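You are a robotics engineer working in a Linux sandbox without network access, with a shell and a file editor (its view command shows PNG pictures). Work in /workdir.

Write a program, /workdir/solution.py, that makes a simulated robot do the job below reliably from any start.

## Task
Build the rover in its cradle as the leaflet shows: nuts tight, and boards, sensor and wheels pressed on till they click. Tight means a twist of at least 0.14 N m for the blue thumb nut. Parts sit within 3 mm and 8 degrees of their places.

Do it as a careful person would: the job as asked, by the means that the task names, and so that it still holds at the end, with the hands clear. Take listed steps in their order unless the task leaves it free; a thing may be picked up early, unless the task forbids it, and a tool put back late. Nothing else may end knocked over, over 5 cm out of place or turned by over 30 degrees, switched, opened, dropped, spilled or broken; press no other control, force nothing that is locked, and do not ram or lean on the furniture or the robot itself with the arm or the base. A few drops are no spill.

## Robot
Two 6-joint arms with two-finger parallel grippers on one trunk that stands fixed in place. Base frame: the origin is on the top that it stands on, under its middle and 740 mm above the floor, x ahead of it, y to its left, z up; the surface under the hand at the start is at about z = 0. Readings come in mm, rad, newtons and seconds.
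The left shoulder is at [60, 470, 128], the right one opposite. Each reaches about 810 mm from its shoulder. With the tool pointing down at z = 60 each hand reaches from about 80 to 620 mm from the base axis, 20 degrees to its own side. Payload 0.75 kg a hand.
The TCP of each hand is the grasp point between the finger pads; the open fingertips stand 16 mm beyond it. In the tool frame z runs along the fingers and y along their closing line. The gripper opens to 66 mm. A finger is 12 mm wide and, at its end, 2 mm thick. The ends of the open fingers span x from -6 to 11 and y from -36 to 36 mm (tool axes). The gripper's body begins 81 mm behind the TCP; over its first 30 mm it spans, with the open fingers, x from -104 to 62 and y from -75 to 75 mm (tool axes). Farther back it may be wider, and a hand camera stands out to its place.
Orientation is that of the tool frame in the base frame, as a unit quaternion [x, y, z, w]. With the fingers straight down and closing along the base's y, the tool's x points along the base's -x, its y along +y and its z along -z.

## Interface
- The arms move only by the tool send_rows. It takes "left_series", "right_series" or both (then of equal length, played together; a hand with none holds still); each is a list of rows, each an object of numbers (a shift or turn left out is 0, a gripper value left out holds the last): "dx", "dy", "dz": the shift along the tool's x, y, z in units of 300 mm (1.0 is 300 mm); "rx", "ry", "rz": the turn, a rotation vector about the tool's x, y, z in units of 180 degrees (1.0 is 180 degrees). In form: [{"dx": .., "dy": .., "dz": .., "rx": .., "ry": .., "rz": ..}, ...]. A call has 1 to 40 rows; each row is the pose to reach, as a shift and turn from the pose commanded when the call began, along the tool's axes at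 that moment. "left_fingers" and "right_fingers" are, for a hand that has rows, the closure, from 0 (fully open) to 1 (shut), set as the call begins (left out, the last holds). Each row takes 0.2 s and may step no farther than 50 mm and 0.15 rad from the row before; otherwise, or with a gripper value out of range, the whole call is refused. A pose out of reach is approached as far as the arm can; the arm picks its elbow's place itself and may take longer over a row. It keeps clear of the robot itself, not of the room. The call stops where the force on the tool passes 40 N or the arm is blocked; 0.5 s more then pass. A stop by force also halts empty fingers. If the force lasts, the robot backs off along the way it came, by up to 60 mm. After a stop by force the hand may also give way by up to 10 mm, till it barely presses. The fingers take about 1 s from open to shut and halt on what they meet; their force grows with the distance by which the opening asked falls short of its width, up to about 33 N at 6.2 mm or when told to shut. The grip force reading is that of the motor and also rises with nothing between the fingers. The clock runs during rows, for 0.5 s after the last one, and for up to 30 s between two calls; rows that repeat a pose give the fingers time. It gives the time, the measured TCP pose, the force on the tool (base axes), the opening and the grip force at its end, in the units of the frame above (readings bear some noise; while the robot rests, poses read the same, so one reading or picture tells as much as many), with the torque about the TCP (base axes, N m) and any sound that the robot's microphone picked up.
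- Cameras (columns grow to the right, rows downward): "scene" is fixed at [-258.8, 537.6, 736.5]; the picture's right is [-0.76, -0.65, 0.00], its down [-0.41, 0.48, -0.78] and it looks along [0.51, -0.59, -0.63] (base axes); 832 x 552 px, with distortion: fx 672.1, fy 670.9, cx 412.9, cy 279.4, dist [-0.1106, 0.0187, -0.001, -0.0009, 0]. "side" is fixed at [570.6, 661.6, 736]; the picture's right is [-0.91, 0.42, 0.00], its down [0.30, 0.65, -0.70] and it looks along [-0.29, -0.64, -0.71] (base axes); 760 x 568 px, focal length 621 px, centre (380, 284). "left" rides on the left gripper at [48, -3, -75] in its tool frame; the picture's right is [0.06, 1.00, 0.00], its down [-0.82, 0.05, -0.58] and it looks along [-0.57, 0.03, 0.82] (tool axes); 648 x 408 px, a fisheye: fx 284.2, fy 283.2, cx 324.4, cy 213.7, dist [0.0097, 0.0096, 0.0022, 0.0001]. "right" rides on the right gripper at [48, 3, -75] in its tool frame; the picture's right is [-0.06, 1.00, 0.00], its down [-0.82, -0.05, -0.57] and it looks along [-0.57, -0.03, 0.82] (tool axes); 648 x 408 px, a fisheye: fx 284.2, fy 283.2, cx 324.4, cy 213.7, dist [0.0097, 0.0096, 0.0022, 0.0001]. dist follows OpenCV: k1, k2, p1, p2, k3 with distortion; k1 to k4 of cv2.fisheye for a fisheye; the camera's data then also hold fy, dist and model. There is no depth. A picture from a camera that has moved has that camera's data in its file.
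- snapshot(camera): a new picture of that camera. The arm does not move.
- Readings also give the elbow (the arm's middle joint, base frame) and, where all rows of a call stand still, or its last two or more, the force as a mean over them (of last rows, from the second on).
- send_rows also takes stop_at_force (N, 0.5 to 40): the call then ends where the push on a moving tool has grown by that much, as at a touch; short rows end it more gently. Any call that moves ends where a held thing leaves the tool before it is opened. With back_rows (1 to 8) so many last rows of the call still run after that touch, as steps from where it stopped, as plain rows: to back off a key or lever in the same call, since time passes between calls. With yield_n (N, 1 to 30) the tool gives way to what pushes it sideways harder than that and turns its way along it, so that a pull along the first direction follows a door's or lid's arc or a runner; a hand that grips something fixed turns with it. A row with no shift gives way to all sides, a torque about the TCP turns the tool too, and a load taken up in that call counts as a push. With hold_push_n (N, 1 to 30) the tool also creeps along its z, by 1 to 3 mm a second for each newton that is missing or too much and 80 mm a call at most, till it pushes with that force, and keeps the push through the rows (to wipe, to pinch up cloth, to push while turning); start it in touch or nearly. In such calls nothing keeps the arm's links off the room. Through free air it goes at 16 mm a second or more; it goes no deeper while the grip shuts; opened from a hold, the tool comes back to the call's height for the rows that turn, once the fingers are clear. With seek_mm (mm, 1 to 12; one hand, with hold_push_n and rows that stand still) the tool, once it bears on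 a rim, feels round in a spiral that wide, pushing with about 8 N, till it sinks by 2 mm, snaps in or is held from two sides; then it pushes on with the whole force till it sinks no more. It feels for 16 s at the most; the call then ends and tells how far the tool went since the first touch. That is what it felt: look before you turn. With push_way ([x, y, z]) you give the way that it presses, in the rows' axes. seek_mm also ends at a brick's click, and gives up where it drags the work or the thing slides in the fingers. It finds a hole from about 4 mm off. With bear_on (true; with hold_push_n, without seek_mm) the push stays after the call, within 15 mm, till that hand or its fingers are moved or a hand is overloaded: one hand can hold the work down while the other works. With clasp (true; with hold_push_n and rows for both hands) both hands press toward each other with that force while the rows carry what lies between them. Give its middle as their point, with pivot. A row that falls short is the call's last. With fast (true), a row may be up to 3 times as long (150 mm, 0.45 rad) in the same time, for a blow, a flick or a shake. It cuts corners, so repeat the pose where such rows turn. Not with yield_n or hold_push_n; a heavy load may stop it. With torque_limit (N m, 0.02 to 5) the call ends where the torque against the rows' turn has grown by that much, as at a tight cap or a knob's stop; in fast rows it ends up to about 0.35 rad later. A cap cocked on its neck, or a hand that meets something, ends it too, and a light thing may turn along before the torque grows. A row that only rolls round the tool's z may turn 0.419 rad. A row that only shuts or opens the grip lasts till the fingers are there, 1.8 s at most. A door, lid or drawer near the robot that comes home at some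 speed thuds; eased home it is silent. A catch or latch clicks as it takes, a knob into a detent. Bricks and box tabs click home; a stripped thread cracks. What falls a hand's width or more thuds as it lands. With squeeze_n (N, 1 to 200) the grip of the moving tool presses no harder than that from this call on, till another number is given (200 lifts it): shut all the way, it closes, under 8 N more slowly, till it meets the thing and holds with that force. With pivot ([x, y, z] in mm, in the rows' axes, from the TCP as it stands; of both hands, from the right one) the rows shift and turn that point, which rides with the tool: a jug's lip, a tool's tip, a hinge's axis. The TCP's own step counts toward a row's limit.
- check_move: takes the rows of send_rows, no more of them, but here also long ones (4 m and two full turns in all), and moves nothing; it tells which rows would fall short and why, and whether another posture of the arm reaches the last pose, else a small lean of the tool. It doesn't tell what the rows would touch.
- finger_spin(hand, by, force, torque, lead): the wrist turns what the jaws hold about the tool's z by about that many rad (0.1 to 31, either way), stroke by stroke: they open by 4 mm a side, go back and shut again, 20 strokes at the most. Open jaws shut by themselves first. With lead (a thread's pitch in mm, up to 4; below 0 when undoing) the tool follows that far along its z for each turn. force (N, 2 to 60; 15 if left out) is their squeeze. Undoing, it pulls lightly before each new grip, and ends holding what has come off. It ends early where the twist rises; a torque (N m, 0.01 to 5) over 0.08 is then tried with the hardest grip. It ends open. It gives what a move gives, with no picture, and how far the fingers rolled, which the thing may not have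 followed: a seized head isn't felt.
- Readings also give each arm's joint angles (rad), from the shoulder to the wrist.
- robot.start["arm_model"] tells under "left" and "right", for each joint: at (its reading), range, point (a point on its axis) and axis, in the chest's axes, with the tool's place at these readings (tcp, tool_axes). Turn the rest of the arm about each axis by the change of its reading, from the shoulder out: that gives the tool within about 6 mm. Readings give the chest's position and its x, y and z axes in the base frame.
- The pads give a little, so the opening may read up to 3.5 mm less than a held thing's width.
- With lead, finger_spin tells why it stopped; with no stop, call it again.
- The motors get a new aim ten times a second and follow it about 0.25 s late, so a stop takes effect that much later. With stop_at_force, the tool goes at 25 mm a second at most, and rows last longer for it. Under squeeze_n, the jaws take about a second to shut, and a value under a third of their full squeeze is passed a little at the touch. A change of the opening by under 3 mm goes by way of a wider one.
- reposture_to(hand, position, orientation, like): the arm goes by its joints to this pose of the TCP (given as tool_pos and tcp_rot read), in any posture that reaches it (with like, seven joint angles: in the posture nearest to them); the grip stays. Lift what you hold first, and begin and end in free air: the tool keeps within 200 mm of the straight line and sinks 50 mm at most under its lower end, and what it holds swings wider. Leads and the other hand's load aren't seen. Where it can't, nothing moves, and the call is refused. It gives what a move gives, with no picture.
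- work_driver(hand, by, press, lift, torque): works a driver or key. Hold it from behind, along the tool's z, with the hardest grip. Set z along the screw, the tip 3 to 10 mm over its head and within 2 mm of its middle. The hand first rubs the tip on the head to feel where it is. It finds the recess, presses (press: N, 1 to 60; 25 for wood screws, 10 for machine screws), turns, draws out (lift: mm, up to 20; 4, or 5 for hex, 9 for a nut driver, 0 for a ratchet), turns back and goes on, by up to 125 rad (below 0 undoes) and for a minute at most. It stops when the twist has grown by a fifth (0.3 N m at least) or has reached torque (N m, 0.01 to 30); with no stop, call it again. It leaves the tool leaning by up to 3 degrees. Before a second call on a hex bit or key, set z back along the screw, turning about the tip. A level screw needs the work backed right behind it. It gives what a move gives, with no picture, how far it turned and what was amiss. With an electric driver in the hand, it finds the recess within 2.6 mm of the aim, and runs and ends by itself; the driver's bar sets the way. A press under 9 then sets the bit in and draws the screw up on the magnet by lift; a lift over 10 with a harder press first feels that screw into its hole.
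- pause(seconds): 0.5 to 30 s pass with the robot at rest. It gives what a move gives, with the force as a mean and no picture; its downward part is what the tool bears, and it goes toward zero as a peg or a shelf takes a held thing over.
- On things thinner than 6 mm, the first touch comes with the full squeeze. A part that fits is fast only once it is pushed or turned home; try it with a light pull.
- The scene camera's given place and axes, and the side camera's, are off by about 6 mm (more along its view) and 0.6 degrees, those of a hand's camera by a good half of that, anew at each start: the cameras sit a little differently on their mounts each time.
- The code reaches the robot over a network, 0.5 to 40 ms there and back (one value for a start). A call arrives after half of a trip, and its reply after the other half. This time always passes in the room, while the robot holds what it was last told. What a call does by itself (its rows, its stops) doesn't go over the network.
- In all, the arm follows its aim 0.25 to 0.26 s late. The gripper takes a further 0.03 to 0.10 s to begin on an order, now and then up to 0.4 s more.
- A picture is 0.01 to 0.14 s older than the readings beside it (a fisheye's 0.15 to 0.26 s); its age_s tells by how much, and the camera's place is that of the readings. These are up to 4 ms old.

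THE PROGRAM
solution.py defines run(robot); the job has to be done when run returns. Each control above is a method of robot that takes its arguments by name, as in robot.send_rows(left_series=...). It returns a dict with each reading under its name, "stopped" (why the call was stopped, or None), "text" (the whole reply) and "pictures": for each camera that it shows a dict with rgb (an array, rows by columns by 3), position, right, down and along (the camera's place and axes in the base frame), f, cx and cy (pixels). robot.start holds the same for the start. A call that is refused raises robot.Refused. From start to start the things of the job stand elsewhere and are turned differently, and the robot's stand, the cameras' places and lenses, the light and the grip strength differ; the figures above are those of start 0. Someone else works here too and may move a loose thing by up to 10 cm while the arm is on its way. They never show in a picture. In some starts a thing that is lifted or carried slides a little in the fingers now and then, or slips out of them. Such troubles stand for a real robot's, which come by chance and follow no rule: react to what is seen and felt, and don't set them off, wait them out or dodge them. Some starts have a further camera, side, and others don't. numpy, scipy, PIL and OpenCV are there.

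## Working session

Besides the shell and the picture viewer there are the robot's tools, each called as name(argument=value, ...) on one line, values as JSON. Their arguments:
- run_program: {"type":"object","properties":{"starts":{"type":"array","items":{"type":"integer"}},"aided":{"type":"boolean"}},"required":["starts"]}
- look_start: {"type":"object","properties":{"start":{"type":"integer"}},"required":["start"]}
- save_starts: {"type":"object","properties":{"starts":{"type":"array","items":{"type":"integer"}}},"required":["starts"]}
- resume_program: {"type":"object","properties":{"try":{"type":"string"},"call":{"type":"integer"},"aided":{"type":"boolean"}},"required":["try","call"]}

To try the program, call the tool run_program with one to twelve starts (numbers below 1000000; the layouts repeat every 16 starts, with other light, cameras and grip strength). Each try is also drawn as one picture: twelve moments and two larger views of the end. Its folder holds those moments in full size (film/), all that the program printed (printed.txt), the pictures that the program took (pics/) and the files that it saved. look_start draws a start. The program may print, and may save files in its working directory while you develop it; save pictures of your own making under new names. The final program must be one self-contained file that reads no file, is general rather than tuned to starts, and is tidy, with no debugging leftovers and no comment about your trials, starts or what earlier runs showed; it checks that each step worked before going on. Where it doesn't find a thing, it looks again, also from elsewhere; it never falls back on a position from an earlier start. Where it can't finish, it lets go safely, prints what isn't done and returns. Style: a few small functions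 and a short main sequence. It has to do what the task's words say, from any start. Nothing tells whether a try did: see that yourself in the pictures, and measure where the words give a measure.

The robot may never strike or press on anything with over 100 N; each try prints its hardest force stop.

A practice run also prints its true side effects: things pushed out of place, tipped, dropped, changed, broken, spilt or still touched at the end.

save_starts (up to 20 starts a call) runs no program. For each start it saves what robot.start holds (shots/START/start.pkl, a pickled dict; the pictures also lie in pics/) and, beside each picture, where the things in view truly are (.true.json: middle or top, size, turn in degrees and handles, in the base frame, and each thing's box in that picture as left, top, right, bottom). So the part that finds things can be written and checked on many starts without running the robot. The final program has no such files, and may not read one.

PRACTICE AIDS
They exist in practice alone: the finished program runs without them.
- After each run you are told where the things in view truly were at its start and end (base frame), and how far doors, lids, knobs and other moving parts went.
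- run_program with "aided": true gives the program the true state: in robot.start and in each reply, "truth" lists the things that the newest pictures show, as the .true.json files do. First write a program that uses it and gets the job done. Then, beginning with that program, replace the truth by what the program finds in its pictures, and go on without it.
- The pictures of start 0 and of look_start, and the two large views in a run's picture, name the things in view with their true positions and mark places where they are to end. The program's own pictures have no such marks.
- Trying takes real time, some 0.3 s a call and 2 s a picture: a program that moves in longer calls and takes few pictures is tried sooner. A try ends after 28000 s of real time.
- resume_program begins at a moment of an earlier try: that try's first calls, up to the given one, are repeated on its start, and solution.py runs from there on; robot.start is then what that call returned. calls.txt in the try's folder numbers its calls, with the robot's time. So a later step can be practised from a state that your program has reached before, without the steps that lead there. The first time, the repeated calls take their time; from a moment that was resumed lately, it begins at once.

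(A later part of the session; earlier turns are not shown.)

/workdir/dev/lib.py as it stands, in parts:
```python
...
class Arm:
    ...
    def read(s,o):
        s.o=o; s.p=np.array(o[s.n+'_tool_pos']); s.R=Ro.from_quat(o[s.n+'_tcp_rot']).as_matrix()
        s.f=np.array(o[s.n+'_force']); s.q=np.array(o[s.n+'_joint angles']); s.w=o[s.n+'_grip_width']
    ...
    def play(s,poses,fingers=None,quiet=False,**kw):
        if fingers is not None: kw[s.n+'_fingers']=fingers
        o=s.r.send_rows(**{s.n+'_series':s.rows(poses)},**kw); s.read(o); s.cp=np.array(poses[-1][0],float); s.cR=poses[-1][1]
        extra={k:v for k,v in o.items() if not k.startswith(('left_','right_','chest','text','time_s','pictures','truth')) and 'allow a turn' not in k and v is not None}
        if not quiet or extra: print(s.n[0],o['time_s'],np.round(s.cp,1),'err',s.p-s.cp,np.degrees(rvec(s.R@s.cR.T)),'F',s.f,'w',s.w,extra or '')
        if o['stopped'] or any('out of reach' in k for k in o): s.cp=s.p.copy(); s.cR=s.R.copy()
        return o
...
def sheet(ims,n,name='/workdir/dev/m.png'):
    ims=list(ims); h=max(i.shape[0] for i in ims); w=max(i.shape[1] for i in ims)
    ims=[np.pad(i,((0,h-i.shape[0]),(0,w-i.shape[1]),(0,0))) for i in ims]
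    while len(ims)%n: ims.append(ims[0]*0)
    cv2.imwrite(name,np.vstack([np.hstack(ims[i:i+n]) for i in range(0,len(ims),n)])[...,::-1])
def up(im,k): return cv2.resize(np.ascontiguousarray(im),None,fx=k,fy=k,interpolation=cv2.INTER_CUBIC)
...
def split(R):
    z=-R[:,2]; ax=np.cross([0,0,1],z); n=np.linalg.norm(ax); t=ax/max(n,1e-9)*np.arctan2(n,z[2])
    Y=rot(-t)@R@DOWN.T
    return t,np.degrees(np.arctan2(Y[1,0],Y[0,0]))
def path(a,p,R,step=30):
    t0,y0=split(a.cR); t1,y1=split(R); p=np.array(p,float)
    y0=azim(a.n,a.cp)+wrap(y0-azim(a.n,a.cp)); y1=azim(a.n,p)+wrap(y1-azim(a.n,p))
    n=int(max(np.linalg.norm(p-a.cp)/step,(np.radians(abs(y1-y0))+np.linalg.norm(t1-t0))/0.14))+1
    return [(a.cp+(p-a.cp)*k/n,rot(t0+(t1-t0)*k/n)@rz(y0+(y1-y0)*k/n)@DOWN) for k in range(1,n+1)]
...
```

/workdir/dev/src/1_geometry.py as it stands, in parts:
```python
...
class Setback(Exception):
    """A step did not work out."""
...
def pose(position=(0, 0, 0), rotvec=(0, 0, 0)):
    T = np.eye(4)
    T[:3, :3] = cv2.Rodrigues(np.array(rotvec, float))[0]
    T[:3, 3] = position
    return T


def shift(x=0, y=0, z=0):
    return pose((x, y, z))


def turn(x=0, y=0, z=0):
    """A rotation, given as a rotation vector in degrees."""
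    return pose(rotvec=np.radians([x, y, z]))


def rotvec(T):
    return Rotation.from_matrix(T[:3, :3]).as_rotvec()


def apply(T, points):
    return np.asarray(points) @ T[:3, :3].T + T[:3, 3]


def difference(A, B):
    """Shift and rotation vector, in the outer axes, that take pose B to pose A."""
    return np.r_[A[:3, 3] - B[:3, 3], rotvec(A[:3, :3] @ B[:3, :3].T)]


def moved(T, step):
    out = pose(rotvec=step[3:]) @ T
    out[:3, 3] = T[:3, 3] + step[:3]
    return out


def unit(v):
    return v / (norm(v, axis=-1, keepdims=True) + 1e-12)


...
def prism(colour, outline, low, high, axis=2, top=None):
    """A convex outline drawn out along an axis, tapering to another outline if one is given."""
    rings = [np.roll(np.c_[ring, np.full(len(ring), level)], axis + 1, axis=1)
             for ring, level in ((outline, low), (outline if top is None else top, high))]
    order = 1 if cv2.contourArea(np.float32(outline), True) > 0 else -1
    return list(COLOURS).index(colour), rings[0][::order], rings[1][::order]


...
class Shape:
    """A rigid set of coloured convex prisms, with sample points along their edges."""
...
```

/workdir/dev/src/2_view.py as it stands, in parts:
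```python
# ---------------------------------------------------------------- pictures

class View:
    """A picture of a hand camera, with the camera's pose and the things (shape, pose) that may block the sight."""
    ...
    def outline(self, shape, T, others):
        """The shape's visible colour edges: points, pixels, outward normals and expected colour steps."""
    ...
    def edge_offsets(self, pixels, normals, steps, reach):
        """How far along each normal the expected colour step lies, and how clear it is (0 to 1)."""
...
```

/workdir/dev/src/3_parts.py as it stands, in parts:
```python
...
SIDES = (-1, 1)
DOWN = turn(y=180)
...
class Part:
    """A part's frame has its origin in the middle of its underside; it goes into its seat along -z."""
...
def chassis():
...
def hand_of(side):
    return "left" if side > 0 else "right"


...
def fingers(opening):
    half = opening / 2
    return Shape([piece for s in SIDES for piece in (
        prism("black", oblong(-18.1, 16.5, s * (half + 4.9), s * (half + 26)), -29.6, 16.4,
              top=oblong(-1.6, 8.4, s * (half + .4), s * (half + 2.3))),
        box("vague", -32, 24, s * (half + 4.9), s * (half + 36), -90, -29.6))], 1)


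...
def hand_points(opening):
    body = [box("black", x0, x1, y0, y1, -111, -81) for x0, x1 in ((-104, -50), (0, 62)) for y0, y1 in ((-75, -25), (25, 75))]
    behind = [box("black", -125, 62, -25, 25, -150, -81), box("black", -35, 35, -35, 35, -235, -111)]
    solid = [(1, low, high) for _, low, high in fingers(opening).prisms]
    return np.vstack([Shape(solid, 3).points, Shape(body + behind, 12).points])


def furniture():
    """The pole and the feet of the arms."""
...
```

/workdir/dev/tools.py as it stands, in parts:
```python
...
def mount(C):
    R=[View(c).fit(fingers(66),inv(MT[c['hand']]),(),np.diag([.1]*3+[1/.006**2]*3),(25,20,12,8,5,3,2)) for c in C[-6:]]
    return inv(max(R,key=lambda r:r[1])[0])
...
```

View /workdir/start0/pics/000_side.png

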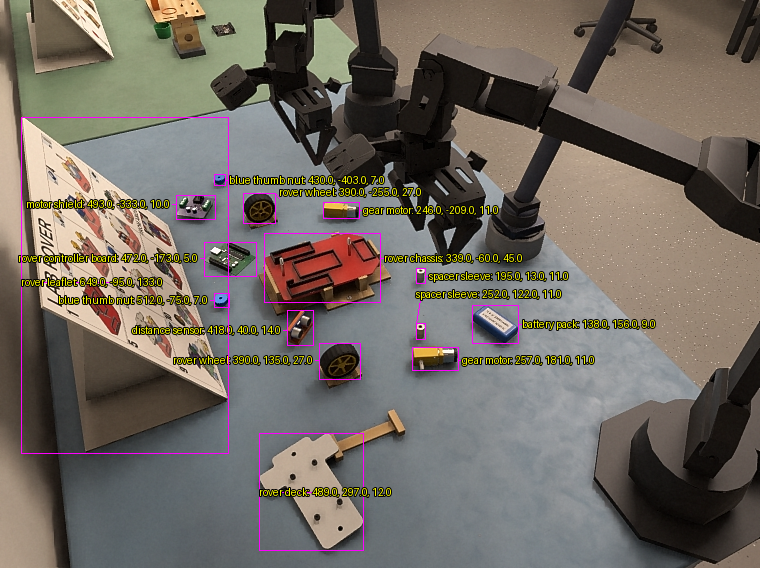

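```bash
cd /workdir/dev; cat >> src/3_parts.py <<'E'
def cradle():
    return Shape([box("wood", -100, 100, -50, 50, -36, -29), box("wood", -58, 24, -77, 77, -36, -29),
                  box("wood", -93, 93, -20, 20, -36, 0), *[box("wood", x, x + 14, -62, 62, -36, 2) for x in (-46, 9)]], 50)


def leaflet():
    return Part("leaflet", Shape([prism("white", np.array([(0, 0), (0, 8), (265, 180), (265, 172)]), -210, 210, 1)], 6), "white")


E
cat > src/4_arm.py <<'E'
# ---------------------------------------------------------------- arms

AXES = np.eye(3)[[2, 1, 1, 2, 1, 2]]
LINKS = np.array([(0, 0, 0), (0, 0, 0), (59.55, 0, 300), (0, 0, 300), (0, 0, 0), (0, 0, 199.75)])
LIMITS = np.array([(-2.9, -1.7, .25, -2.9, .15, -2.98), (2.9, 1.19, 3.0, 2.9, 2.15, 2.98)])
STIFFNESS = np.array([55, 200, 190, 48, 55, 12]) * 1000.    # N mm per rad
REACH = 603
MOUNTS = {"left": pose((48.4, -2.9, -74.3), (-.4903, -.4616, 1.4603)),
          "right": pose((47.8, 2.4, -75.7), (-.4694, -.4981, 1.575))}


class Arm:
    """One arm, steered by its joints. True angles are the readings plus offsets, which are found by calibration."""

    def __init__(self, robot, side):
        self.robot, self.side, self.name = robot, side, hand_of(side)
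        self.shoulder = np.array([60., 470 * side, 128])
        self.offsets, self.mount = np.zeros(6), MOUNTS[self.name]
        self.sense, self.sounds = np.zeros(6), ""
        self.part = self.hold = None

    def frames(self, angles):
        frames = [shift(*self.shoulder)]
        for link, axis, angle in zip(LINKS, AXES, angles):
            frames.append(frames[-1] @ pose(link, axis * angle))
        return frames[1:]

    def forward(self, angles):
        return self.frames(angles)[-1]

    def jacobian(self, angles):
        frames = np.array(self.frames(angles))
        axes = np.einsum("kij,kj->ki", frames[:, :3, :3], AXES)
        return np.c_[np.cross(axes, frames[-1, :3, 3] - frames[:, :3, 3]), axes].T

    def inverse(self, T):
        """Angles for a tool pose. Beyond the arm's reach, the tool leans about its tip."""
        tip = apply(T, (0, 0, 20))
        hand, span = apply(T, -LINKS[5]) - tip, self.shoulder - tip
        widest = np.arccos(np.clip((span @ span + hand @ hand - REACH ** 2) / (2 * norm(span) * norm(hand)), -1, 1))
        lean = max(np.arccos(unit(hand) @ unit(span)) - widest, 0)
        T = pose(tip, unit(np.cross(hand, span)) * lean) @ pose(-tip) @ T
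        wrist, upper, fore = apply(T, -LINKS[5]) - self.shoulder, norm(LINKS[2]), norm(LINKS[3])
        bend = np.arccos(np.clip((wrist @ wrist - upper ** 2 - fore ** 2) / (2 * upper * fore), -1, 1))
        kink, swing = np.arctan2(LINKS[2, 0], LINKS[2, 2]), np.arctan2(wrist[1], wrist[0])
        lift = np.arctan2(norm(wrist[:2]), wrist[2]) - np.arctan2(fore * np.sin(bend), upper + fore * np.cos(bend))
        rest = Rotation.from_euler("ZY", (swing, lift + bend)).inv() * Rotation.from_matrix(T[:3, :3])
        return np.r_[swing, lift - kink, bend + kink, rest.as_euler("ZYZ")]

    def allows(self, angles):
        return ((LIMITS[0] < angles - self.offsets) & (angles - self.offsets < LIMITS[1])).all()

    @property
    def tool(self):
        return self.forward(self.reading + self.offsets)

    @property
    def aim(self):
        return self.forward(self.aimed)

    def order(self, angles, sense):
        """The command that brings the joints to these angles against weight and friction, turning in that sense."""
        fore = 300 * np.sin(angles[1] + angles[2])
        sag = np.array([0, .043 * (306 * np.sin(angles[1] + .2) + fore), .036 * fore, 0, 0, 0])
        friction = np.array([5, 0, 0, 4, 5, 8]) + [0, .65, .85, 0, 0, 0] * sag
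        return angles - self.offsets + (friction * sense - sag) / 1000

    def take(self, reply):
        signs = 1 if self.side < 0 else [-1, 1, 1, -1, 1, -1]
        coarse = np.delete(reply[f"{self.name}_joint angles"], 2) * signs
        J, rest = self.jacobian(coarse)[:3], reply[f"{self.name}_tool_pos"] - self.forward(coarse)[:3, 3]
        self.reading = coarse + J.T @ np.linalg.solve(J @ J.T + 300 ** 2 * np.eye(3), rest)
        self.force, self.opening = np.array(reply[f"{self.name}_force"]), reply[f"{self.name}_grip_width"]
        self.reply = reply

    def restart(self, reply):
        """Take up a known command where the arm stands in free air."""
        position, quaternion = reply[f"{self.name}_tool_pos"], reply[f"{self.name}_tcp_rot"]
        self.aimed = self.command = self.inverse(pose(position, Rotation.from_quat(quaternion).as_rotvec()))
        self.repeat()

    def repeat(self):
        T = self.forward(self.command)
        self.take(self.robot.reposture_to(hand=self.name, position=T[:3, 3].tolist(),
                                          orientation=Rotation.from_matrix(T[:3, :3]).as_quat().tolist()))

    def send(self, commands, **options):
        rows = [self.command]
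        for command in commands:
            poses = [self.forward(q) for q in np.linspace(rows[-1], command, 5)]
            steps = np.array([difference(a, b) for a, b in zip(poses, poses[1:])])
            count = int(4 * max(norm(steps[:, :3], axis=1).max() / 42, norm(steps[:, 3:], axis=1).max() / .14)) + 1
            rows += list(np.linspace(rows[-1], command, count + 1)[1:])
        for first in range(1, len(rows), 40):
            steps = [inv(self.forward(self.command)) @ self.forward(q) for q in rows[first:first + 40]]
            series = [dict(zip(("dx", "dy", "dz", "rx", "ry", "rz"), np.r_[T[:3, 3] / 300, rotvec(T) / np.pi].tolist()))
                      for T in steps]
            self.take(self.robot.send_rows(**{f"{self.name}_series": series}, **options))
            self.command = rows[first + len(series) - 1]
            if self.reply["stopped"] or "out of reach" in self.reply["text"]:
                self.command, self.aimed = self.reading, self.reading + self.offsets
                raise Setback(f"the {self.name} arm was stopped")

    def leg(self, angles, rows=1):
        """Commands for a straight move of the joints from the last aim to a new one."""
        start, self.aimed = self.aimed, angles
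        self.sense = np.where(abs(angles - start) > .001, np.sign(angles - start), np.sign(self.sense) / 2)
        return [self.order(q, self.sense) for q in np.linspace(start, angles, rows + 1)[1:]]

    def line(self, T, step=20):
        """Commands for a straight move of the tool, in steps of so many mm."""
        start = self.aim
        change = difference(T, start)
        count = int(norm(change[:3]) / 20) + 1
        rows = int(norm(change[:3]) / count / step) + 1
        return [q for k in range(count) for q in self.leg(self.inverse(moved(start, change * (k + 1) / count)), rows)]

    def move(self, commands, **options):
        self.send(commands + self.leg(self.aimed, 2), **options)

    def approach(self, T, way):
        """Back off and come to T along the way with every joint running steadily, which repeats to a fraction of a mm."""
        far, near, end = (self.inverse(pose(-way * distance) @ T) for distance in (10, 5, 0))
        sense = np.where(end - far < -.002, -1, 1)
        run_up = near - sense * np.maximum(sense * (near - far), .008)
        back = self.line(pose(way * (way @ (T[:3, 3] - self.aim[:3, 3]) - 10)) @ self.aim)
        self.move(back + self.leg(run_up) * 2 + self.leg(near, 5) + self.leg(end, 4))

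    def open(self, opening):
        self.send([self.command] * 2, **{f"{self.name}_fingers": float(np.clip(1 - opening / 66, 0, 1))})

    def look(self):
        picture = self.robot.snapshot(camera=self.name)["pictures"][self.name]
        return View(picture, self.tool @ self.mount, [(fingers(round(self.opening)), self.tool)])


E
cat > build.sh <<'E'
#!/bin/sh
cd /workdir/dev; cat src/*.py > rover.py
E
chmod +x build.sh; ./build.sh; cat > t1.py <<'E'
from rover import *
np.set_printoptions(suppress=True,precision=2,linewidth=200)
import time
arms=[Arm(None,s) for s in SIDES]
def gaze(arm,point,roll,pitch,distance,ahead=18,slant=0):
    d=point-arm.shoulder; az=np.degrees(np.arctan2(d[1],d[0]))
    R=turn(z=az)@turn(x=slant)@turn(y=pitch)@turn(z=roll)@DOWN
    return pose(point)@R@turn(y=-ahead)@shift(z=-distance)@turn(y=ahead)@pose(-arm.mount[:3,3])
def test(ch,views):
    C=shift(*ch,35.4); Q=[]
    for i,a in enumerate(arms):
        for v in views:
            T=gaze(a,C[:3,3],*v); q=a.inverse(T); U=a.forward(q)
            ok=a.allows(q); g=furniture().gap(np.eye(4),apply(U,hand_points(66)),200); g2=leaflet().shape.gap(shift(ch[0]+150),apply(U,hand_points(66)),200)
            if verbose: print(a.name,v,ok,U[:3,3].round(),q,'lean',round(np.degrees(norm(difference(U,T)[3:]))),round(g),round(g2))
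            if ok: Q.append((i,q))
    def f(x):
        return np.concatenate([difference(moved(C,x[24:]),arms[i].forward(q+x[12*i:12*i+6])@moved(arms[i].mount,x[12*i+6:12*i+12])@inv(arms[i].forward(q)@arms[i].mount)@C)/[.8,.8,.7,.003,.003,.005] for i,q in Q])
    J=np.array([f(d)*1e5 for d in np.eye(30)*1e-5]).T
    P=inv(J.T@J+np.diag(np.r_[([.05]*6+[1,1,1]+[.006]*3)*2,100,100,.3,.001,.001,1]**-2))
    out=[]
    for i,a in enumerate(arms):
      for p in ((30,a.side*300,20),(480,a.side*380,20),(*ch,60)):
        G=a.jacobian(a.inverse(shift(*p)@DOWN)); out.append(np.sqrt(np.diag(G@P[12*i:12*i+6,12*i:12*i+6]@G.T))*[1,1,1,57,57,57])
    print(ch,len(Q),np.sqrt(np.diag(P))[:6]*57.3,np.max(out,0))
V=[(0,-35,420),(0,0,260),(90,-15,260),(160,-30,240),(-90,-15,260),(0,-30,250)]
verbose=1; test((339,-60),V); test((189,-10),V); verbose=0
for ch in ((289,40),(339,-10)): test(ch,V); test(ch,V[:4]); test(ch,V+[(0,-10,300,18,30),(0,-10,300,18,-30)])
E
python3 t1.py
```

```text
right (0, -35, 420) True [ 199. -270.  254.] [ 0.95 -0.78  2.24  0.01  1.08 -0.02] lean 0 124 200
right (0, 0, 260) True [323. -88. 207.] [ 0.97  0.37  1.13 -0.    1.64 -0.01] lean 0 200 198
right (90, -15, 260) True [ 342. -113.  202.] [ 0.89  0.15  1.49  0.02  1.24 -1.66] lean 0 200 200
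right (160, -30, 240) True [ 314. -109.  180.] [ 0.95 -0.03  1.85  0.01  0.79 -2.82] lean 0 167 200
right (-90, -15, 260) True [286. -80. 201.] [ 1.05  0.14  1.51 -0.02  1.23  1.66] lean 0 200 200
right (0, -30, 250) True [ 281. -149.  161.] [ 0.96 -0.17  2.08  0.01  0.71 -0.01] lean 0 189 200
left (0, -35, 420) True [224. 165. 255.] [-1.07 -0.42  2.02 -0.01  0.94  0.02] lean 0 170 200
left (0, 0, 260) True [325. -28. 208.] [-1.08  0.8   0.39  0.    1.81  0.01] lean 8 200 200
left (90, -15, 260) True [289. -33. 202.] [-1.15  0.53  0.91  0.02  1.44 -1.63] lean 0 179 200
left (160, -30, 240) True [302. -15. 180.] [-1.11  0.3   1.42  0.02  0.9  -2.83] lean 0 162 200
left (-90, -15, 260) True [348.  -8. 203.] [-1.02  0.56  0.86 -0.02  1.46  1.63] lean 0 200 200
left (0, -30, 250) True [292.  36. 163.] [-1.08  0.15  1.69 -0.01  0.78  0.01] lean 0 153 200
(339, -60) 12 [0.13 0.17 0.22 0.12 0.19 0.41] [1.01 0.93 1.05 0.11 0.11 0.39]
right (0, -35, 420) True [ 123. -254.  254.] [ 1.28 -0.85  2.27  0.01  1.12 -0.02] lean 0 124 200
right (0, 0, 260) True [183. -42. 207.] [ 1.29  0.3   1.24 -0.    1.6  -0.01] lean 0 133 197
right (90, -15, 260) True [209. -59. 202.] [ 1.21  0.09  1.57  0.02  1.22 -1.66] lean 0 127 200
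right (160, -30, 240) True [181. -64. 180.] [ 1.28 -0.08  1.92  0.01  0.78 -2.82] lean 0 115 189
right (-90, -15, 260) True [145. -46. 201.] [ 1.38  0.08  1.59 -0.02  1.21  1.66] lean 0 125 200
right (0, -30, 250) True [ 163. -113.  161.] [ 1.29 -0.23  2.14  0.01  0.71 -0.01] lean 0 106 196
left (0, -35, 420) True [126. 235. 255.] [-1.29 -0.78  2.23 -0.01  1.08  0.03] lean 0 126 200
left (0, 0, 260) True [184.  22. 208.] [-1.3   0.38  1.12 -0.    1.65  0.01] lean 0 132 197
left (90, -15, 260) True [146.  28. 202.] [-1.39  0.14  1.51  0.02  1.24 -1.66] lean 0 120 200
left (160, -30, 240) True [163.  42. 180.] [-1.34 -0.03  1.86  0.02  0.79 -2.84] lean 0 98 200
left (-90, -15, 260) True [209.  39. 203.] [-1.23  0.16  1.48 -0.02  1.25  1.65] lean 0 121 200
left (0, -30, 250) True [164.  94. 163.] [-1.3  -0.17  2.08 -0.01  0.71  0.01] lean 0 99 195
(189, -10) 12 [0.18 0.16 0.21 0.12 0.19 0.42] [1.33 1.13 0.97 0.1  0.11 0.37]
(289, 40) 12 [0.14 0.16 0.22 0.12 0.18 0.42] [1.09 0.91 1.   0.1  0.12 0.38]
(289, 40) 8 [0.17 0.18 0.25 0.16 0.22 0.46] [1.27 1.07 1.11 0.13 0.15 0.4 ]
(289, 40) 16 [0.09 0.14 0.19 0.07 0.14 0.36] [0.83 0.81 0.7  0.08 0.08 0.36]
(339, -10) 12 [0.13 0.17 0.23 0.12 0.18 0.41] [0.97 0.94 1.   0.1  0.11 0.38]
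(339, -10) 8 [0.16 0.18 0.27 0.16 0.23 0.46] [1.13 1.05 1.11 0.13 0.15 0.4 ]
(339, -10) 16 [0.09 0.14 0.2  0.07 0.14 0.36] [0.75 0.83 0.7  0.08 0.08 0.36]
```

```bash
cd /workdir/dev; python3 - <<'E'
s=open('src/4_arm.py').read()
s=s.replace('''    def look(self):''','''    def gaze(self, point, distance, pitch=0, roll=0, slant=0):
        """The tool pose that has the point in the free half of the camera's picture."""
        x, y, _ = point - self.shoulder
        axes = pose(point, (0, 0, np.arctan2(y, x))) @ turn(x=slant) @ turn(y=pitch) @ turn(z=roll) @ DOWN
        return axes @ pose(apply(turn(y=-18), (0, 0, -distance)) - self.mount[:3, 3])

    def look(self):''')
open('src/4_arm.py','w').write(s)
E
cat > src/5_bench.py <<'E'
# ---------------------------------------------------------------- the bench

TRAVEL_HEIGHT = 140
FURNITURE, CRADLE = furniture(), cradle()
SURVEY = [(270, 55), (270, 105), (270, 10), (480, 20), (500, 55), (470, 88)]    # distance and bearing from a shoulder
CALIBRATION = [(420, -35), (300, -15, 0, 30), (260, -15, 90), (240, -30, 160), (260, 0, 20), (260, -15, -90),
               (300, -15, -20, -30), (250, -30)]


class Bench:
    """What is known of the work place, and the ways to move about in it."""

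    def __init__(self, robot, parts):
        self.robot, self.loose = robot, list(parts)
        self.rover, self.leaflet = chassis(), leaflet()
        self.arms = [Arm(robot, side) for side in SIDES]
        self.busy = None

    def things(self, but=None):
        return [(part.shape, part.pose) for part in (self.rover, self.leaflet, *self.loose)
                if part.pose is not None and part is not but]

    def clearance(self, points, but=None, most=40):
        fixed = [(FURNITURE, np.eye(4))] + [(CRADLE, self.rover.pose)] * (self.rover.pose is not None)
        return min(points[:, 2].min(), *(shape.gap(T, points, most) for shape, T in fixed + self.things(but)))

    def route_clearance(self, arm, route):
        points = hand_points(66)[::3]
        if arm.part:
            points = np.vstack([points, apply(arm.hold, arm.part.shape.points[::5])])
        return min(self.clearance(apply(arm.forward(q), points), arm.part, 20)
                   for a, b in zip(route, route[1:]) for q in np.linspace(a, b, 2 + int(abs(a - b).max() / .1)))

    def travel(self, arm, T):
        """Take the tool up, across and down to T, with the other arm out of the way."""
        if self.busy not in (arm, None):
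            self.park(self.busy)
        self.busy = arm
        rise, fall = (shift(z=max(TRAVEL_HEIGHT - U[2, 3], 0)) @ U for U in (arm.aim, T))
        first, last = arm.inverse(rise), arm.inverse(fall)
        folded = [np.r_[q[0], -.35, 1.95, 0, 1.54, q[5]] for q in (first, last)]
        route = max([first, last], [first, *folded, last], key=lambda route: self.route_clearance(arm, route))
        arm.move(arm.line(rise) + [q for angles in route[1:] for q in arm.leg(angles)] + arm.line(T))

    def park(self, arm):
        self.busy = None
        self.travel(arm, shift(300, arm.side * 420, 220) @ DOWN)
        self.busy = None

    def look_at(self, arm, point):
        for distance, pitch in ((310, 5), (310, -5), (330, -15), (380, -25), (420, -35)):
            angles = arm.inverse(arm.gaze(point, distance, pitch))
            if arm.allows(angles) and self.clearance(apply(arm.forward(angles), hand_points(66))) >= 40:
                self.travel(arm, arm.forward(angles))
                break
        return arm.look()

    def views(self, askew=0):
        for arm, (distance, bearing) in product(self.arms, SURVEY):
            point = apply(pose(arm.shoulder) @ turn(z=-arm.side * (bearing + askew)), (distance, 0, -arm.shoulder[2]))
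            yield self.look_at(arm, point)


E
./build.sh; cat > dbg.py <<'E'
import os,sys,time,pickle
os.environ['OMP_NUM_THREADS']='1'; os.environ['OPENBLAS_NUM_THREADS']='1'
import rover
from rover import *
np.set_printoptions(suppress=True,precision=2,linewidth=200)
LOOKS=[]; 
_look=Arm.look
def look(self):
    v=_look(self); v.n=len(LOOKS)
    LOOKS.append(dict(hand=self.name,reading=self.reading,opening=self.opening,camera=v.camera,tool=self.tool,call=self.robot.n,picture={k:x for k,x in v.picture.items() if k!='rgb'}))
    return v
Arm.look=look
class Spy:
    def __init__(s,r): s.r=r; s.start=r.start; s.Refused=r.Refused; s.n=0; s.truth=r.start.get('truth'); s.t=0
    def __getattr__(s,name):
        def f(**k):
            o=getattr(s.r,name)(**k); s.n+=1; s.truth=o.get('truth') or s.truth; s.t=o.get('time_s',s.t)
            extra={k:v for k,v in o.items() if not k.startswith(('left_','right_','chest','text','time_s','pictures','truth','stops so','stopped in')) and 'allow a turn' not in k and v is not None}
            if extra and name!='snapshot': print('  !',s.n,name,extra)
            return o
        return f
E
cat > ../solution.py <<'E'
import sys; sys.path.insert(0,'/workdir/dev')
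from dbg import *
def run(robot):
    sys.stdout=open("log.txt","w",buffering=1)
    robot=Spy(robot); b=Bench(robot,[])
    c=[t for t in robot.truth if 'chassis' in t['name']][0]['centre']
    try:
        for a in b.arms: a.restart(robot.start)
        for a in b.arms: b.park(a)
        for v in b.views(): print(robot.n,robot.t,v.eye)
        for a in b.arms[::-1]:
            for k in CALIBRATION:
                b.travel(a,a.gaze(np.r_[c[:2],35.],*k)); a.look(); print(robot.n,robot.t,(a.reading-a.aimed)*1000,a.sense,a.aimed)
    finally: pickle.dump(LOOKS,open('looks.pkl','wb'))
E
```

```text
(no output)
```

run_program(starts=[0,1,4,10], aided=true)

```text
start 0: the program ran to its end; ended at 107 s after 62 calls; force stops 0; side effects: none; picture: runs/013_start0/film.png
truly, at the start (base frame, mm): gear motor middle [257.0, 181.0, 11.0], turned 155.0 degrees; spacer sleeve middle [252.0, 122.0, 11.0], turned -116.0 degrees; gear motor middle [246.0, -209.0, 11.0], turned -27.0 degrees; spacer sleeve middle [195.0, 13.0, 11.0], turned 32.0 degrees; battery pack middle [138.0, 156.0, 9.0], turned 18.0 degrees; rover deck middle [489.0, 297.0, 12.0], turned -171.0 degrees; rover wheel middle [390.0, 135.0, 27.0], turned 0.0 degrees; blue thumb nut middle [430.0, -403.0, 7.0], turned -14.0 degrees; rover wheel middle [390.0, -255.0, 27.0], turned 0.0 degrees; blue thumb nut middle [512.0, -75.0, 7.0], turned -144.0 degrees; rover controller board middle [472.0, -173.0, 5.0], turned -146.0 degrees; motor shield middle [493.0, -333.0, 10.0], turned 145.0 degrees; distance sensor middle [418.0, 40.0, 14.0], turned -140.0 degrees; rover chassis middle [339.0, -60.0, 45.0], turned -90.0 degrees; rover leaflet middle [649.0, -95.0, 133.0], turned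 -90.0 degrees
truly, at the end (base frame, mm): gear motor middle [257.0, 181.0, 11.0], turned 155.0 degrees; spacer sleeve middle [252.0, 122.0, 11.0], turned -116.0 degrees; gear motor middle [246.0, -209.0, 11.0], turned -27.0 degrees; spacer sleeve middle [195.0, 13.0, 11.0], turned 32.0 degrees; battery pack middle [138.0, 156.0, 9.0], turned 18.0 degrees; rover deck middle [489.0, 297.0, 12.0], turned -171.0 degrees; rover wheel middle [390.0, 135.0, 27.0], turned 0.0 degrees; blue thumb nut middle [430.0, -403.0, 7.0], turned -14.0 degrees; rover wheel middle [390.0, -255.0, 27.0], turned 0.0 degrees; blue thumb nut middle [512.0, -75.0, 7.0], turned -144.0 degrees; rover controller board middle [472.0, -173.0, 5.0], turned -146.0 degrees; motor shield middle [493.0, -333.0, 10.0], turned 145.0 degrees; distance sensor middle [418.0, 40.0, 14.0], turned -140.0 degrees; rover chassis middle [339.0, -60.0, 45.0], turned -90.0 degrees; rover leaflet middle [649.0, -95.0, 133.0], turned -90.0 degrees

start 1: the program ran to its end; ended at 106 s after 62 calls; force stops 0; side effects: none; picture: runs/013_start1/film.png
truly, at the start (base frame, mm): gear motor middle [172.0, 85.0, 11.0], turned -145.0 degrees; spacer sleeve middle [196.0, -79.0, 11.0], turned -45.0 degrees; gear motor middle [157.0, -192.0, 11.0], turned 9.0 degrees; spacer sleeve middle [483.0, 79.0, 11.0], turned -44.0 degrees; battery pack middle [91.0, 8.0, 9.0], turned 155.0 degrees; rover deck middle [382.0, 359.0, 10.0], turned -126.0 degrees; rover wheel middle [390.0, 185.0, 27.0], turned 0.0 degrees; blue thumb nut middle [580.0, -146.0, 7.0], turned -177.0 degrees; rover wheel middle [390.0, -205.0, 27.0], turned 0.0 degrees; blue thumb nut middle [416.0, 89.0, 7.0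], turned -123.0 degrees; rover controller board middle [183.0, -296.0, 5.0], turned 17.0 degrees; motor shield middle [400.0, -117.0, 10.0], turned -163.0 degrees; distance sensor middle [459.0, 165.0, 14.0], turned 106.0 degrees; rover chassis middle [339.0, -10.0, 45.0], turned -90.0 degrees; rover leaflet middle [656.0, 113.0, 133.0], turned -90.0 degrees
truly, at the end (base frame, mm): gear motor middle [172.0, 85.0, 11.0], turned -145.0 degrees; spacer sleeve middle [196.0, -79.0, 11.0], turned -45.0 degrees; gear motor middle [157.0, -192.0, 11.0], turned 9.0 degrees; spacer sleeve middle [483.0, 79.0, 11.0], turned -44.0 degrees; battery pack middle [91.0, 8.0, 9.0], turned 155.0 degrees; rover deck middle [382.0, 359.0, 10.0], turned -126.0 degrees; rover wheel middle [390.0, 185.0, 27.0], turned 0.0 degrees; blue thumb nut middle [580.0, -146.0, 7.0], turned -177.0 degrees; rover wheel middle [390.0, -205.0, 27.0], turned 0.0 degrees; blue thumb nut middle [416.0, 89.0, 7.0], turned -123.0 degrees; rover controller board middle [183.0, -296.0, 5.0], turned 17.0 degrees; motor shield middle [400.0, -117.0, 10.0], turned -163.0 degrees; distance sensor middle [459.0, 165.0, 14.0], turned 106.0 degrees; rover chassis middle [339.0, -10.0, 45.0], turned -90.0 degrees; rover leaflet middle [656.0, 113.0, 133.0], turned -90.0 degrees

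start 4: the program ran to its end; ended at 106 s after 62 calls; force stops 0; side effects: none; picture: runs/013_start4/film.png
truly, at the start (base frame, mm): gear motor middle [170.0, 30.0, 11.0], turned -163.0 degrees; spacer sleeve middle [191.0, -75.0, 11.0], turned 169.0 degrees; gear motor middle [232.0, -190.0, 11.0], turned 28.0 degrees; spacer sleeve middle [326.0, 154.0, 11.0], turned 31.0 degrees; battery pack middle [453.0, 70.0, 9.0], turned 26.0 degrees; rover deck middle [466.0, 271.0, 17.0], turned -136.0 degrees; rover wheel middle [390.0, 135.0, 27.0], turned 0.0 degrees; blue thumb nut middle [106.0, -15.0, 7.0], turned -172.0 degrees; rover wheel middle [390.0, -255.0, 27.0], turned 0.0 degrees; blue thumb nut middle [171.0, -24.0, 7.0], turned -83.0 degrees; rover controller board middle [68.0, -92.0, 5.0], turned 79.0 degrees; motor shield middle [324.0, -431.0, 10.0], turned -11.0 degrees; distance sensor middle [401.0, -185.0, 14.0], turned -144.0 degrees; rover chassis middle [339.0, -60.0, 45.0], turned -90.0 degrees; rover leaflet middle [615.0, -139.0, 133.0], turned -91.0 degrees
truly, at the end (base frame, mm): gear motor middle [170.0, 30.0, 11.0], turned -163.0 degrees; spacer sleeve middle [191.0, -75.0, 11.0], turned 169.0 degrees; gear motor middle [232.0, -190.0, 11.0], turned 28.0 degrees; spacer sleeve middle [326.0, 154.0, 11.0], turned 31.0 degrees; battery pack middle [453.0, 70.0, 9.0], turned 26.0 degrees; rover deck middle [466.0, 271.0, 17.0], turned -136.0 degrees; rover wheel middle [390.0, 135.0, 27.0], turned 0.0 degrees; blue thumb nut middle [106.0, -15.0, 7.0], turned -172.0 degrees; rover wheel middle [390.0, -255.0, 27.0], turned 0.0 degrees; blue thumb nut middle [171.0, -24.0, 7.0], turned -83.0 degrees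; rover controller board middle [68.0, -92.0, 5.0], turned 79.0 degrees; motor shield middle [324.0, -431.0, 10.0], turned -11.0 degrees; distance sensor middle [401.0, -185.0, 14.0], turned -144.0 degrees; rover chassis middle [339.0, -60.0, 45.0], turned -90.0 degrees; rover leaflet middle [615.0, -139.0, 133.0], turned -91.0 degrees

start 10: the program crashed; ended at 53 s after 34 calls; force stops 1, the hardest at 59 N; side effects: none; picture: runs/013_start10/film.png
truly, at the start (base frame, mm): gear motor middle [154.0, 191.0, 11.0], turned -172.0 degrees; spacer sleeve middle [324.0, -43.0, 11.0], turned 175.0 degrees; gear motor middle [29.0, -201.0, 11.0], turned -10.0 degrees; spacer sleeve middle [39.0, 239.0, 11.0], turned 104.0 degrees; battery pack middle [-12.0, 108.0, 9.0], turned 17.0 degrees; rover deck middle [271.0, 341.0, 15.0], turned -27.0 degrees; rover wheel middle [240.0, 185.0, 27.0], turned 0.0 degrees; blue thumb nut middle [328.0, 140.0, 7.0], turned -57.0 degrees; rover wheel middle [240.0, -205.0, 27.0], turned 0.0 degrees; blue thumb nut middle [201.0, 136.0, 7.0], turned 162.0 degrees; rover controller board middle [15.0, -321.0, 5.0], turned -23.0 degrees; motor shield middle [145.0, -290.0, 10.0], turned -81.0 degrees; distance sensor middle [312.0, -332.0, 14.0], turned -127.0 degrees; rover chassis middle [189.0, -10.0, 45.0], turned -90.0 degrees; rover leaflet middle [478.0, 35.0, 133.0], turned -86.0 degrees
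truly, at the end (base frame, mm): gear motor middle [154.0, 191.0, 11.0], turned -172.0 degrees; spacer sleeve middle [324.0, -43.0, 11.0], turned 175.0 degrees; gear motor middle [29.0, -201.0, 11.0], turned -10.0 degrees; spacer sleeve middle [39.0, 239.0, 11.0], turned 104.0 degrees; battery pack middle [-12.0, 108.0, 9.0], turned 17.0 degrees; rover deck middle [271.0, 341.0, 15.0], turned -27.0 degrees; rover wheel middle [240.0, 185.0, 27.0], turned 0.0 degrees; blue thumb nut middle [328.0, 140.0, 7.0], turned -57.0 degrees; rover wheel middle [240.0, -205.0, 27.0], turned 0.0 degrees; blue thumb nut middle [201.0, 136.0, 7.0], turned 162.0 degrees; rover controller board middle [15.0, -321.0, 5.0], turned -23.0 degrees; motor shield middle [145.0, -290.0, 10.0], turned -81.0 degrees; distance sensor middle [312.0, -332.0, 14.0], turned -127.0 degrees; rover chassis middle [189.0, -10.0, 45.0], turned -90.0 degrees; rover leaflet middle [478.0, 35.0, 133.0], turned -86.0 degrees
Traceback (most recent call last):
  File "solution.py", line 13, in run
    b.travel(a,a.gaze(np.r_[c[:2],35.],*k)); a.look(); print(robot.n,robot.t,(a.reading-a.aimed)*1000,a.sense,a.aimed)
    ~~~~~~~~^^^^^^^^^^^^^^^^^^^^^^^^^^^^^^^
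  File "/workdir/dev/rover.py", line 601, in travel
    arm.move(arm.line(rise) + [q for angles in route[1:] for q in arm.leg(angles)] + arm.line(T))
    ~~~~~~~~^^^^^^^^^^^^^^^^^^^^^^^^^^^^^^^^^^^^^^^^^^^^^^^^^^^^^^^^^^^^^^^^^^^^^^^^^^^^^^^^^^^^^
  File "/workdir/dev/rover.py", line 535, in move
    self.send(commands + self.leg(self.aimed, 2), **options)
    ~~~~~~~~~^^^^^^^^^^^^^^^^^^^^^^^^^^^^^^^^^^^^^^^^^^^^^^^
  File "/workdir/dev/rover.py", line 518, in send
    raise Setback(f"the {self.name} arm was stopped")
rover.Setback: the left arm was stopped
```

```bash
cd /workdir; cat runs/013_start0/log.txt | tr -s ' '; ls runs/013_start0/pics | head -14; head -8 runs/013_start0/calls.txt | cut -c1-150
```

```text
6 10.1 [ 174.55 -306.36 301.11]
8 12.9 [ 10.35 -274.33 302.8 ]
10 16.7 [ 257.14 -434.83 302.96]
12 19.3 [ 442.76 -329.68 304.15]
14 22.1 [ 306.33 -118.42 304.16]
16 25.0 [ 72.83 -71.53 303.69]
19 31.9 [174.65 306.64 301.88]
21 34.8 [ 8.33 277.69 302.54]
23 38.6 [256.45 433.69 302.74]
25 41.2 [445.46 327.7 303.57]
27 44.0 [306.49 118.6 304.26]
29 46.8 [ 70.42 67.59 302.43]
31 49.5 [-0.77 7.39 -3.16 0.19 -4.19 -1.59] [ 0.5 -0.5 0.5 -0.5 -0.5 0.5] [-1.07 -0.42 2.02 -0.01 0.93 0.02]
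33 51.9 [-2.79 0.01 0.33 -6.72 -1.81 2.22] [-0.5 0.5 -0.5 0.5 0.5 -0.5] [-1.49 0.47 1.1 0.58 1.52 -0.34]
35 55.9 [ 0.29 -5.72 9.8 2.41 -7.23 -0.27] [ 0.5 0.5 -0.5 -0.5 -0.5 -0.5] [-1.15 0.53 0.92 0.02 1.44 -1.63]
37 59.1 [ -1.08 8.38 -13. -0.47 8.01 5.46] [ 0.5 -0.5 0.5 -0.5 -0.5 -0.5] [-1.11 0.3 1.42 0.02 0.9 -2.83]
39 64.1 [ 0.89 26.27 -58.04 -2.93 36.1 -1.5 ] [ 0.5 0.5 -0.5 -0.5 0.5 0.5] [-1.1 0.8 0.39 0. 1.8 -0.36]
41 68.3 [-4.51 2.16 -1.54 0.57 0.34 -3.6 ] [ 0.5 -0.5 0.5 -0.5 -0.5 0.5] [-1.02 0.56 0.86 -0.02 1.46 1.63]
43 72.0 [ 0.52 1.73 -2.85 4.83 2.7 -2.02] [ 0.5 -0.5 0.5 -0.5 0.5 -0.5] [-0.66 0.51 1.06 -0.58 1.54 0.72]
45 74.6 [-1.5 7.79 -3.5 -3.82 -1.97 3.82] [-0.5 -0.5 0.5 0.5 -0.5 -0.5] [-1.08 0.15 1.69 -0.01 0.77 0.01]
48 81.6 [ -5.58 4.91 -4.9 3.85 -1.68 -15.9 ] [ 0.5 -0.5 0.5 0.5 -0.5 -0.5] [ 0.95 -0.78 2.24 0.01 1.07 -0.02]
50 84.2 [ 4.12 -6.16 -2.25 -2.83 2.2 5.62] [-0.5 0.5 -0.5 0.5 0.5 -0.5] [ 0.46 0.14 1.6 0.59 1.44 -0.53]
52 88.2 [-0.51 0.34 -1.41 -3.07 3.72 -6. ] [ 0.5 0.5 -0.5 -0.5 -0.5 -0.5] [ 0.89 0.15 1.49 0.02 1.24 -1.66]
54 91.4 [-0.12 0.72 -5.67 -1.8 7. -4.54] [ 0.5 -0.5 0.5 -0.5 -0.5 -0.5] [ 0.95 -0.03 1.85 0.01 0.79 -2.82]
56 96.6 [ 1.63 3.62 -9.65 -4.91 5.9 -1.23] [-0.5 0.5 -0.5 -0.5 0.5 0.5] [ 0.94 0.38 1.11 0. 1.64 -0.38]
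58 100.9 [-1.19 3.41 -6.89 -0.68 6.3 0.78] [ 0.5 -0.5 0.5 -0.5 -0.5 0.5] [ 1.05 0.14 1.51 -0.02 1.23 1.66]
60 104.5 [ 0.68 0.47 -0.9 3.8 0.37 -1.56] [ 0.5 0.5 0.5 -0.5 0.5 -0.5] [ 1.5 0.17 1.58 -0.58 1.44 0.9 ]
62 107.1 [-1.74 -2.66 1.29 3.71 3.06 -4.97] [-0.5 -0.5 0.5 0.5 -0.5 -0.5] [ 0.96 -0.17 2.09 0.01 0.71 -0.01]
000_left.json
000_left.png
000_right.json
000_right.png
000_scene.json
000_scene.png
000_side.json
000_side.png
007_right.json
007_right.png
010_right.json
010_right.png
012_right.json
012_right.png
1 0.8 s reposture_to
2 1.6 s reposture_to
3 4.7 s send_rows
4 7.3 s send_rows
5 10.1 s send_rows
6 10.1 s snapshot
7 12.9 s send_rows
8 12.9 s snapshot
```

```bash
cd /workdir; tail -4 runs/013_start10/log.txt | tr -s ' '; ls runs/013_start10/film; cp runs/013_start10/film/11_* dev/m.png
```

```text
29 46.4 [ 72.61 69.35 301.27]
31 49.0 [ 6.74 0.15 -4.15 -4.45 1.56 11.71] [ 0.5 -0.5 0.5 -0.5 -0.5 0.5] [-1.29 -0.78 2.23 -0.01 1.08 0.03]
33 51.5 [-1.71 -8.74 7.13 -6.22 -1.22 1.66] [-0.5 0.5 -0.5 0.5 0.5 -0.5] [-1.81 0.14 1.59 0.59 1.44 -0.51]
 ! 34 send_rows {'stopped': "stopped in row 7 (left hand): the force on the tool passed its limit at 59 N (the readings are from after the stop) (hand on the robot's body); the commanded pose is now the measured one"}
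00_0s.png
01_5s.png
02_13s.png
03_13s.png
04_19s.png
05_25s.png
06_32s.png
07_38s.png
08_44s.png
09_44s.png
10_49s.png
11_53s.png
```

View /workdir/dev/m.png

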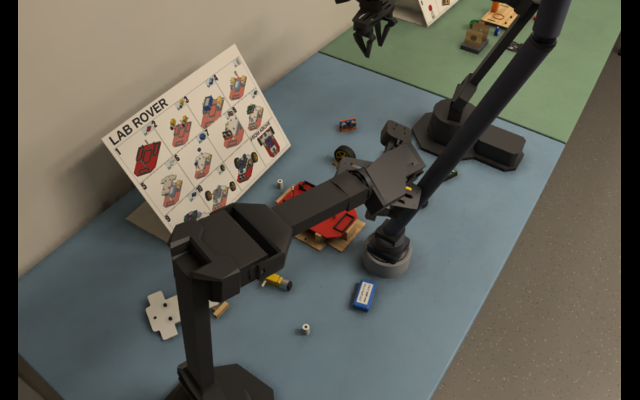

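```bash
cd /workdir/dev; cat >> dbg.py <<'E'
import glob,json
from lib import sheet,up
def load(run):
    L=pickle.load(open(f'/workdir/runs/{run}/looks.pkl','rb')); F=sorted((f for f in glob.glob(f'/workdir/runs/{run}/pics/*.png') if '/000_' not in f and f.endswith(('left.png','right.png'))),key=lambda f:int(os.path.basename(f).split('_')[0]))
    for l,f in zip(L,F[-len(L):]): l['file']=f
    return L
def picture(l): return dict(l['picture'],rgb=cv2.imread(l['file'])[...,::-1])
def view_of(l,arm=None):
    if arm: arm.reading=l['reading']; tool=arm.tool; cam=tool@arm.mount
    else: tool,cam=l['tool'],l['camera']
    return View(picture(l),cam,[(fingers(round(l['opening'])),tool)])
def draw(v,items,k=1,crop=None,others=(),gamma=.75,at=None):
    im=up((255*(v.picture['rgb']/255)**gamma).astype('uint8'),k); allp=[]
    for i,(sh,T) in enumerate(items):
        w,px,n,st=v.outline(sh,T,[x for j,x in enumerate(items) if j!=i]+list(others))
        if not len(w): continue
        off,cl=v.edge_offsets(px,n,st,2); allp.append(px)
        for p,o,c in zip(px,off,cl): cv2.circle(im,tuple(int(round(16*((x+.5)*k-.5))) for x in p),8,(0,255,0) if abs(o)<1 and c>.2 else (255,0,255),-1,cv2.LINE_AA,4)
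    if crop:
        c=at if at is not None else (allp[0].min(0)+allp[0].max(0))/2 if allp else v.centre
        im=cv2.getRectSubPix(im,(int(crop[0]*k),int(crop[1]*k)),(float(round(c[0]*k))+.5,float(round(c[1]*k))+.5))
    return im
E
cat > t1.py <<'E'
from dbg import *
a=Arm(None,1); q0=np.array([-1.81,0.14,1.59,0.59,1.44,-0.51]); q1=a.inverse(a.gaze(np.array([189,-10,35.]),260,-15,90))
for q in np.linspace(q0,q1,9): print(a.forward(q)[:3,3],FURNITURE.gap(np.eye(4),apply(a.forward(q),hand_points(66)),200))
L=load('013_start10'); ims=[]
for i in (5,11,12,13):
    v=view_of(L[i]); ims.append(draw(v,[(Shape(FURNITURE.prisms,5),np.eye(4))]))
sheet(ims,2)
E
python3 t1.py
```

```text
[ 73.06  58.52 202.58] 0.29243363559478297
[ 81.48  56.04 198.27] 23.17095229182445
[ 89.74  53.13 195.08] 30.092021538638278
[ 98.03  49.77 193.07] 29.573809364670495
[106.51  45.98 192.27] 31.35851701375495
[115.37  41.79 192.68] 49.25060257494337
[124.77  37.27 194.33] 76.83114862991262
[134.87  32.51 197.22] 103.65933693277346
[145.8   27.65 201.33] 119.9966418980435
```

View /workdir/dev/m.png

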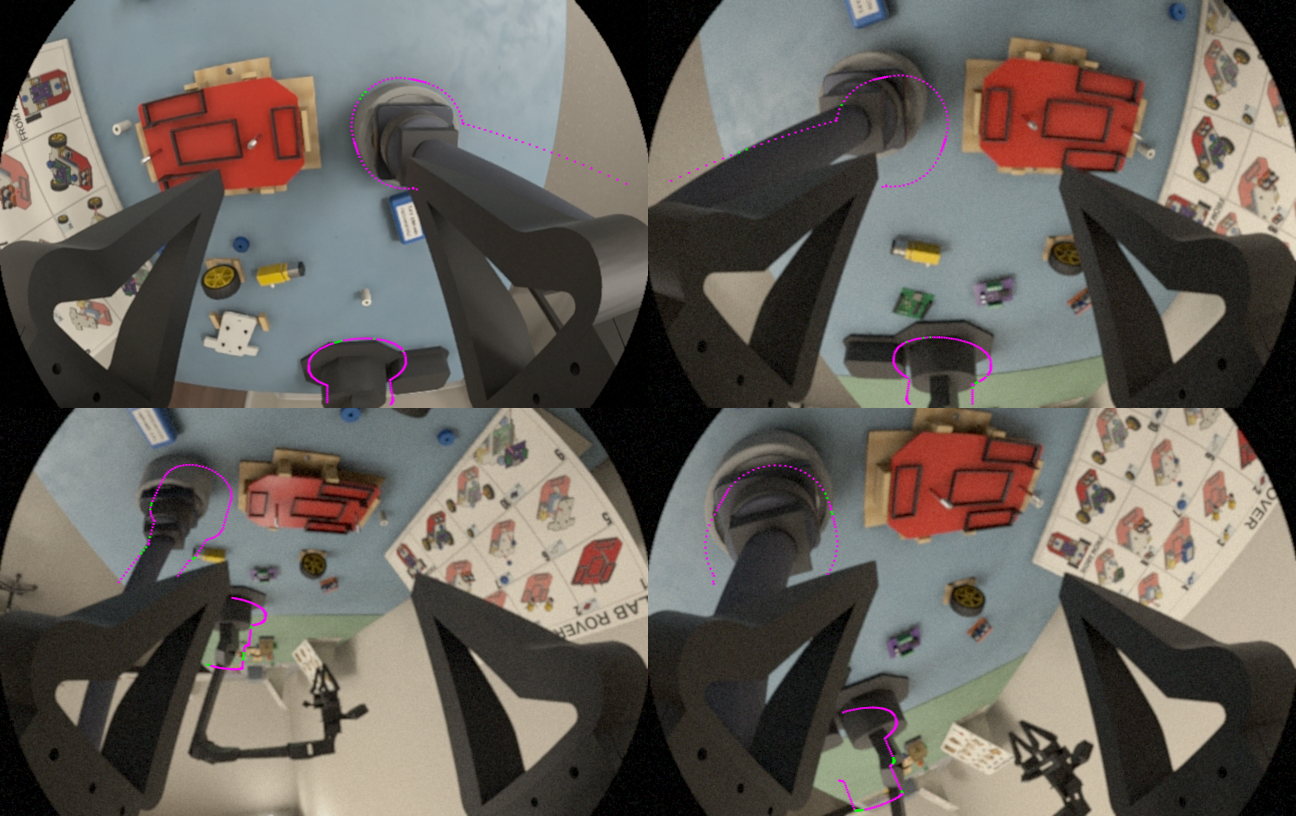

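```bash
cd /workdir/dev; cat > t1.py <<'E'
from dbg import *
ims=[]
for s in (0,1,4):
    L=load(f'013_start{s}')
    for i in (3,4,10): ims.append(picture(L[i])['rgb'][:300,50:-50])
sheet(ims,3)
E
python3 t1.py
```

```text
(no output)
```

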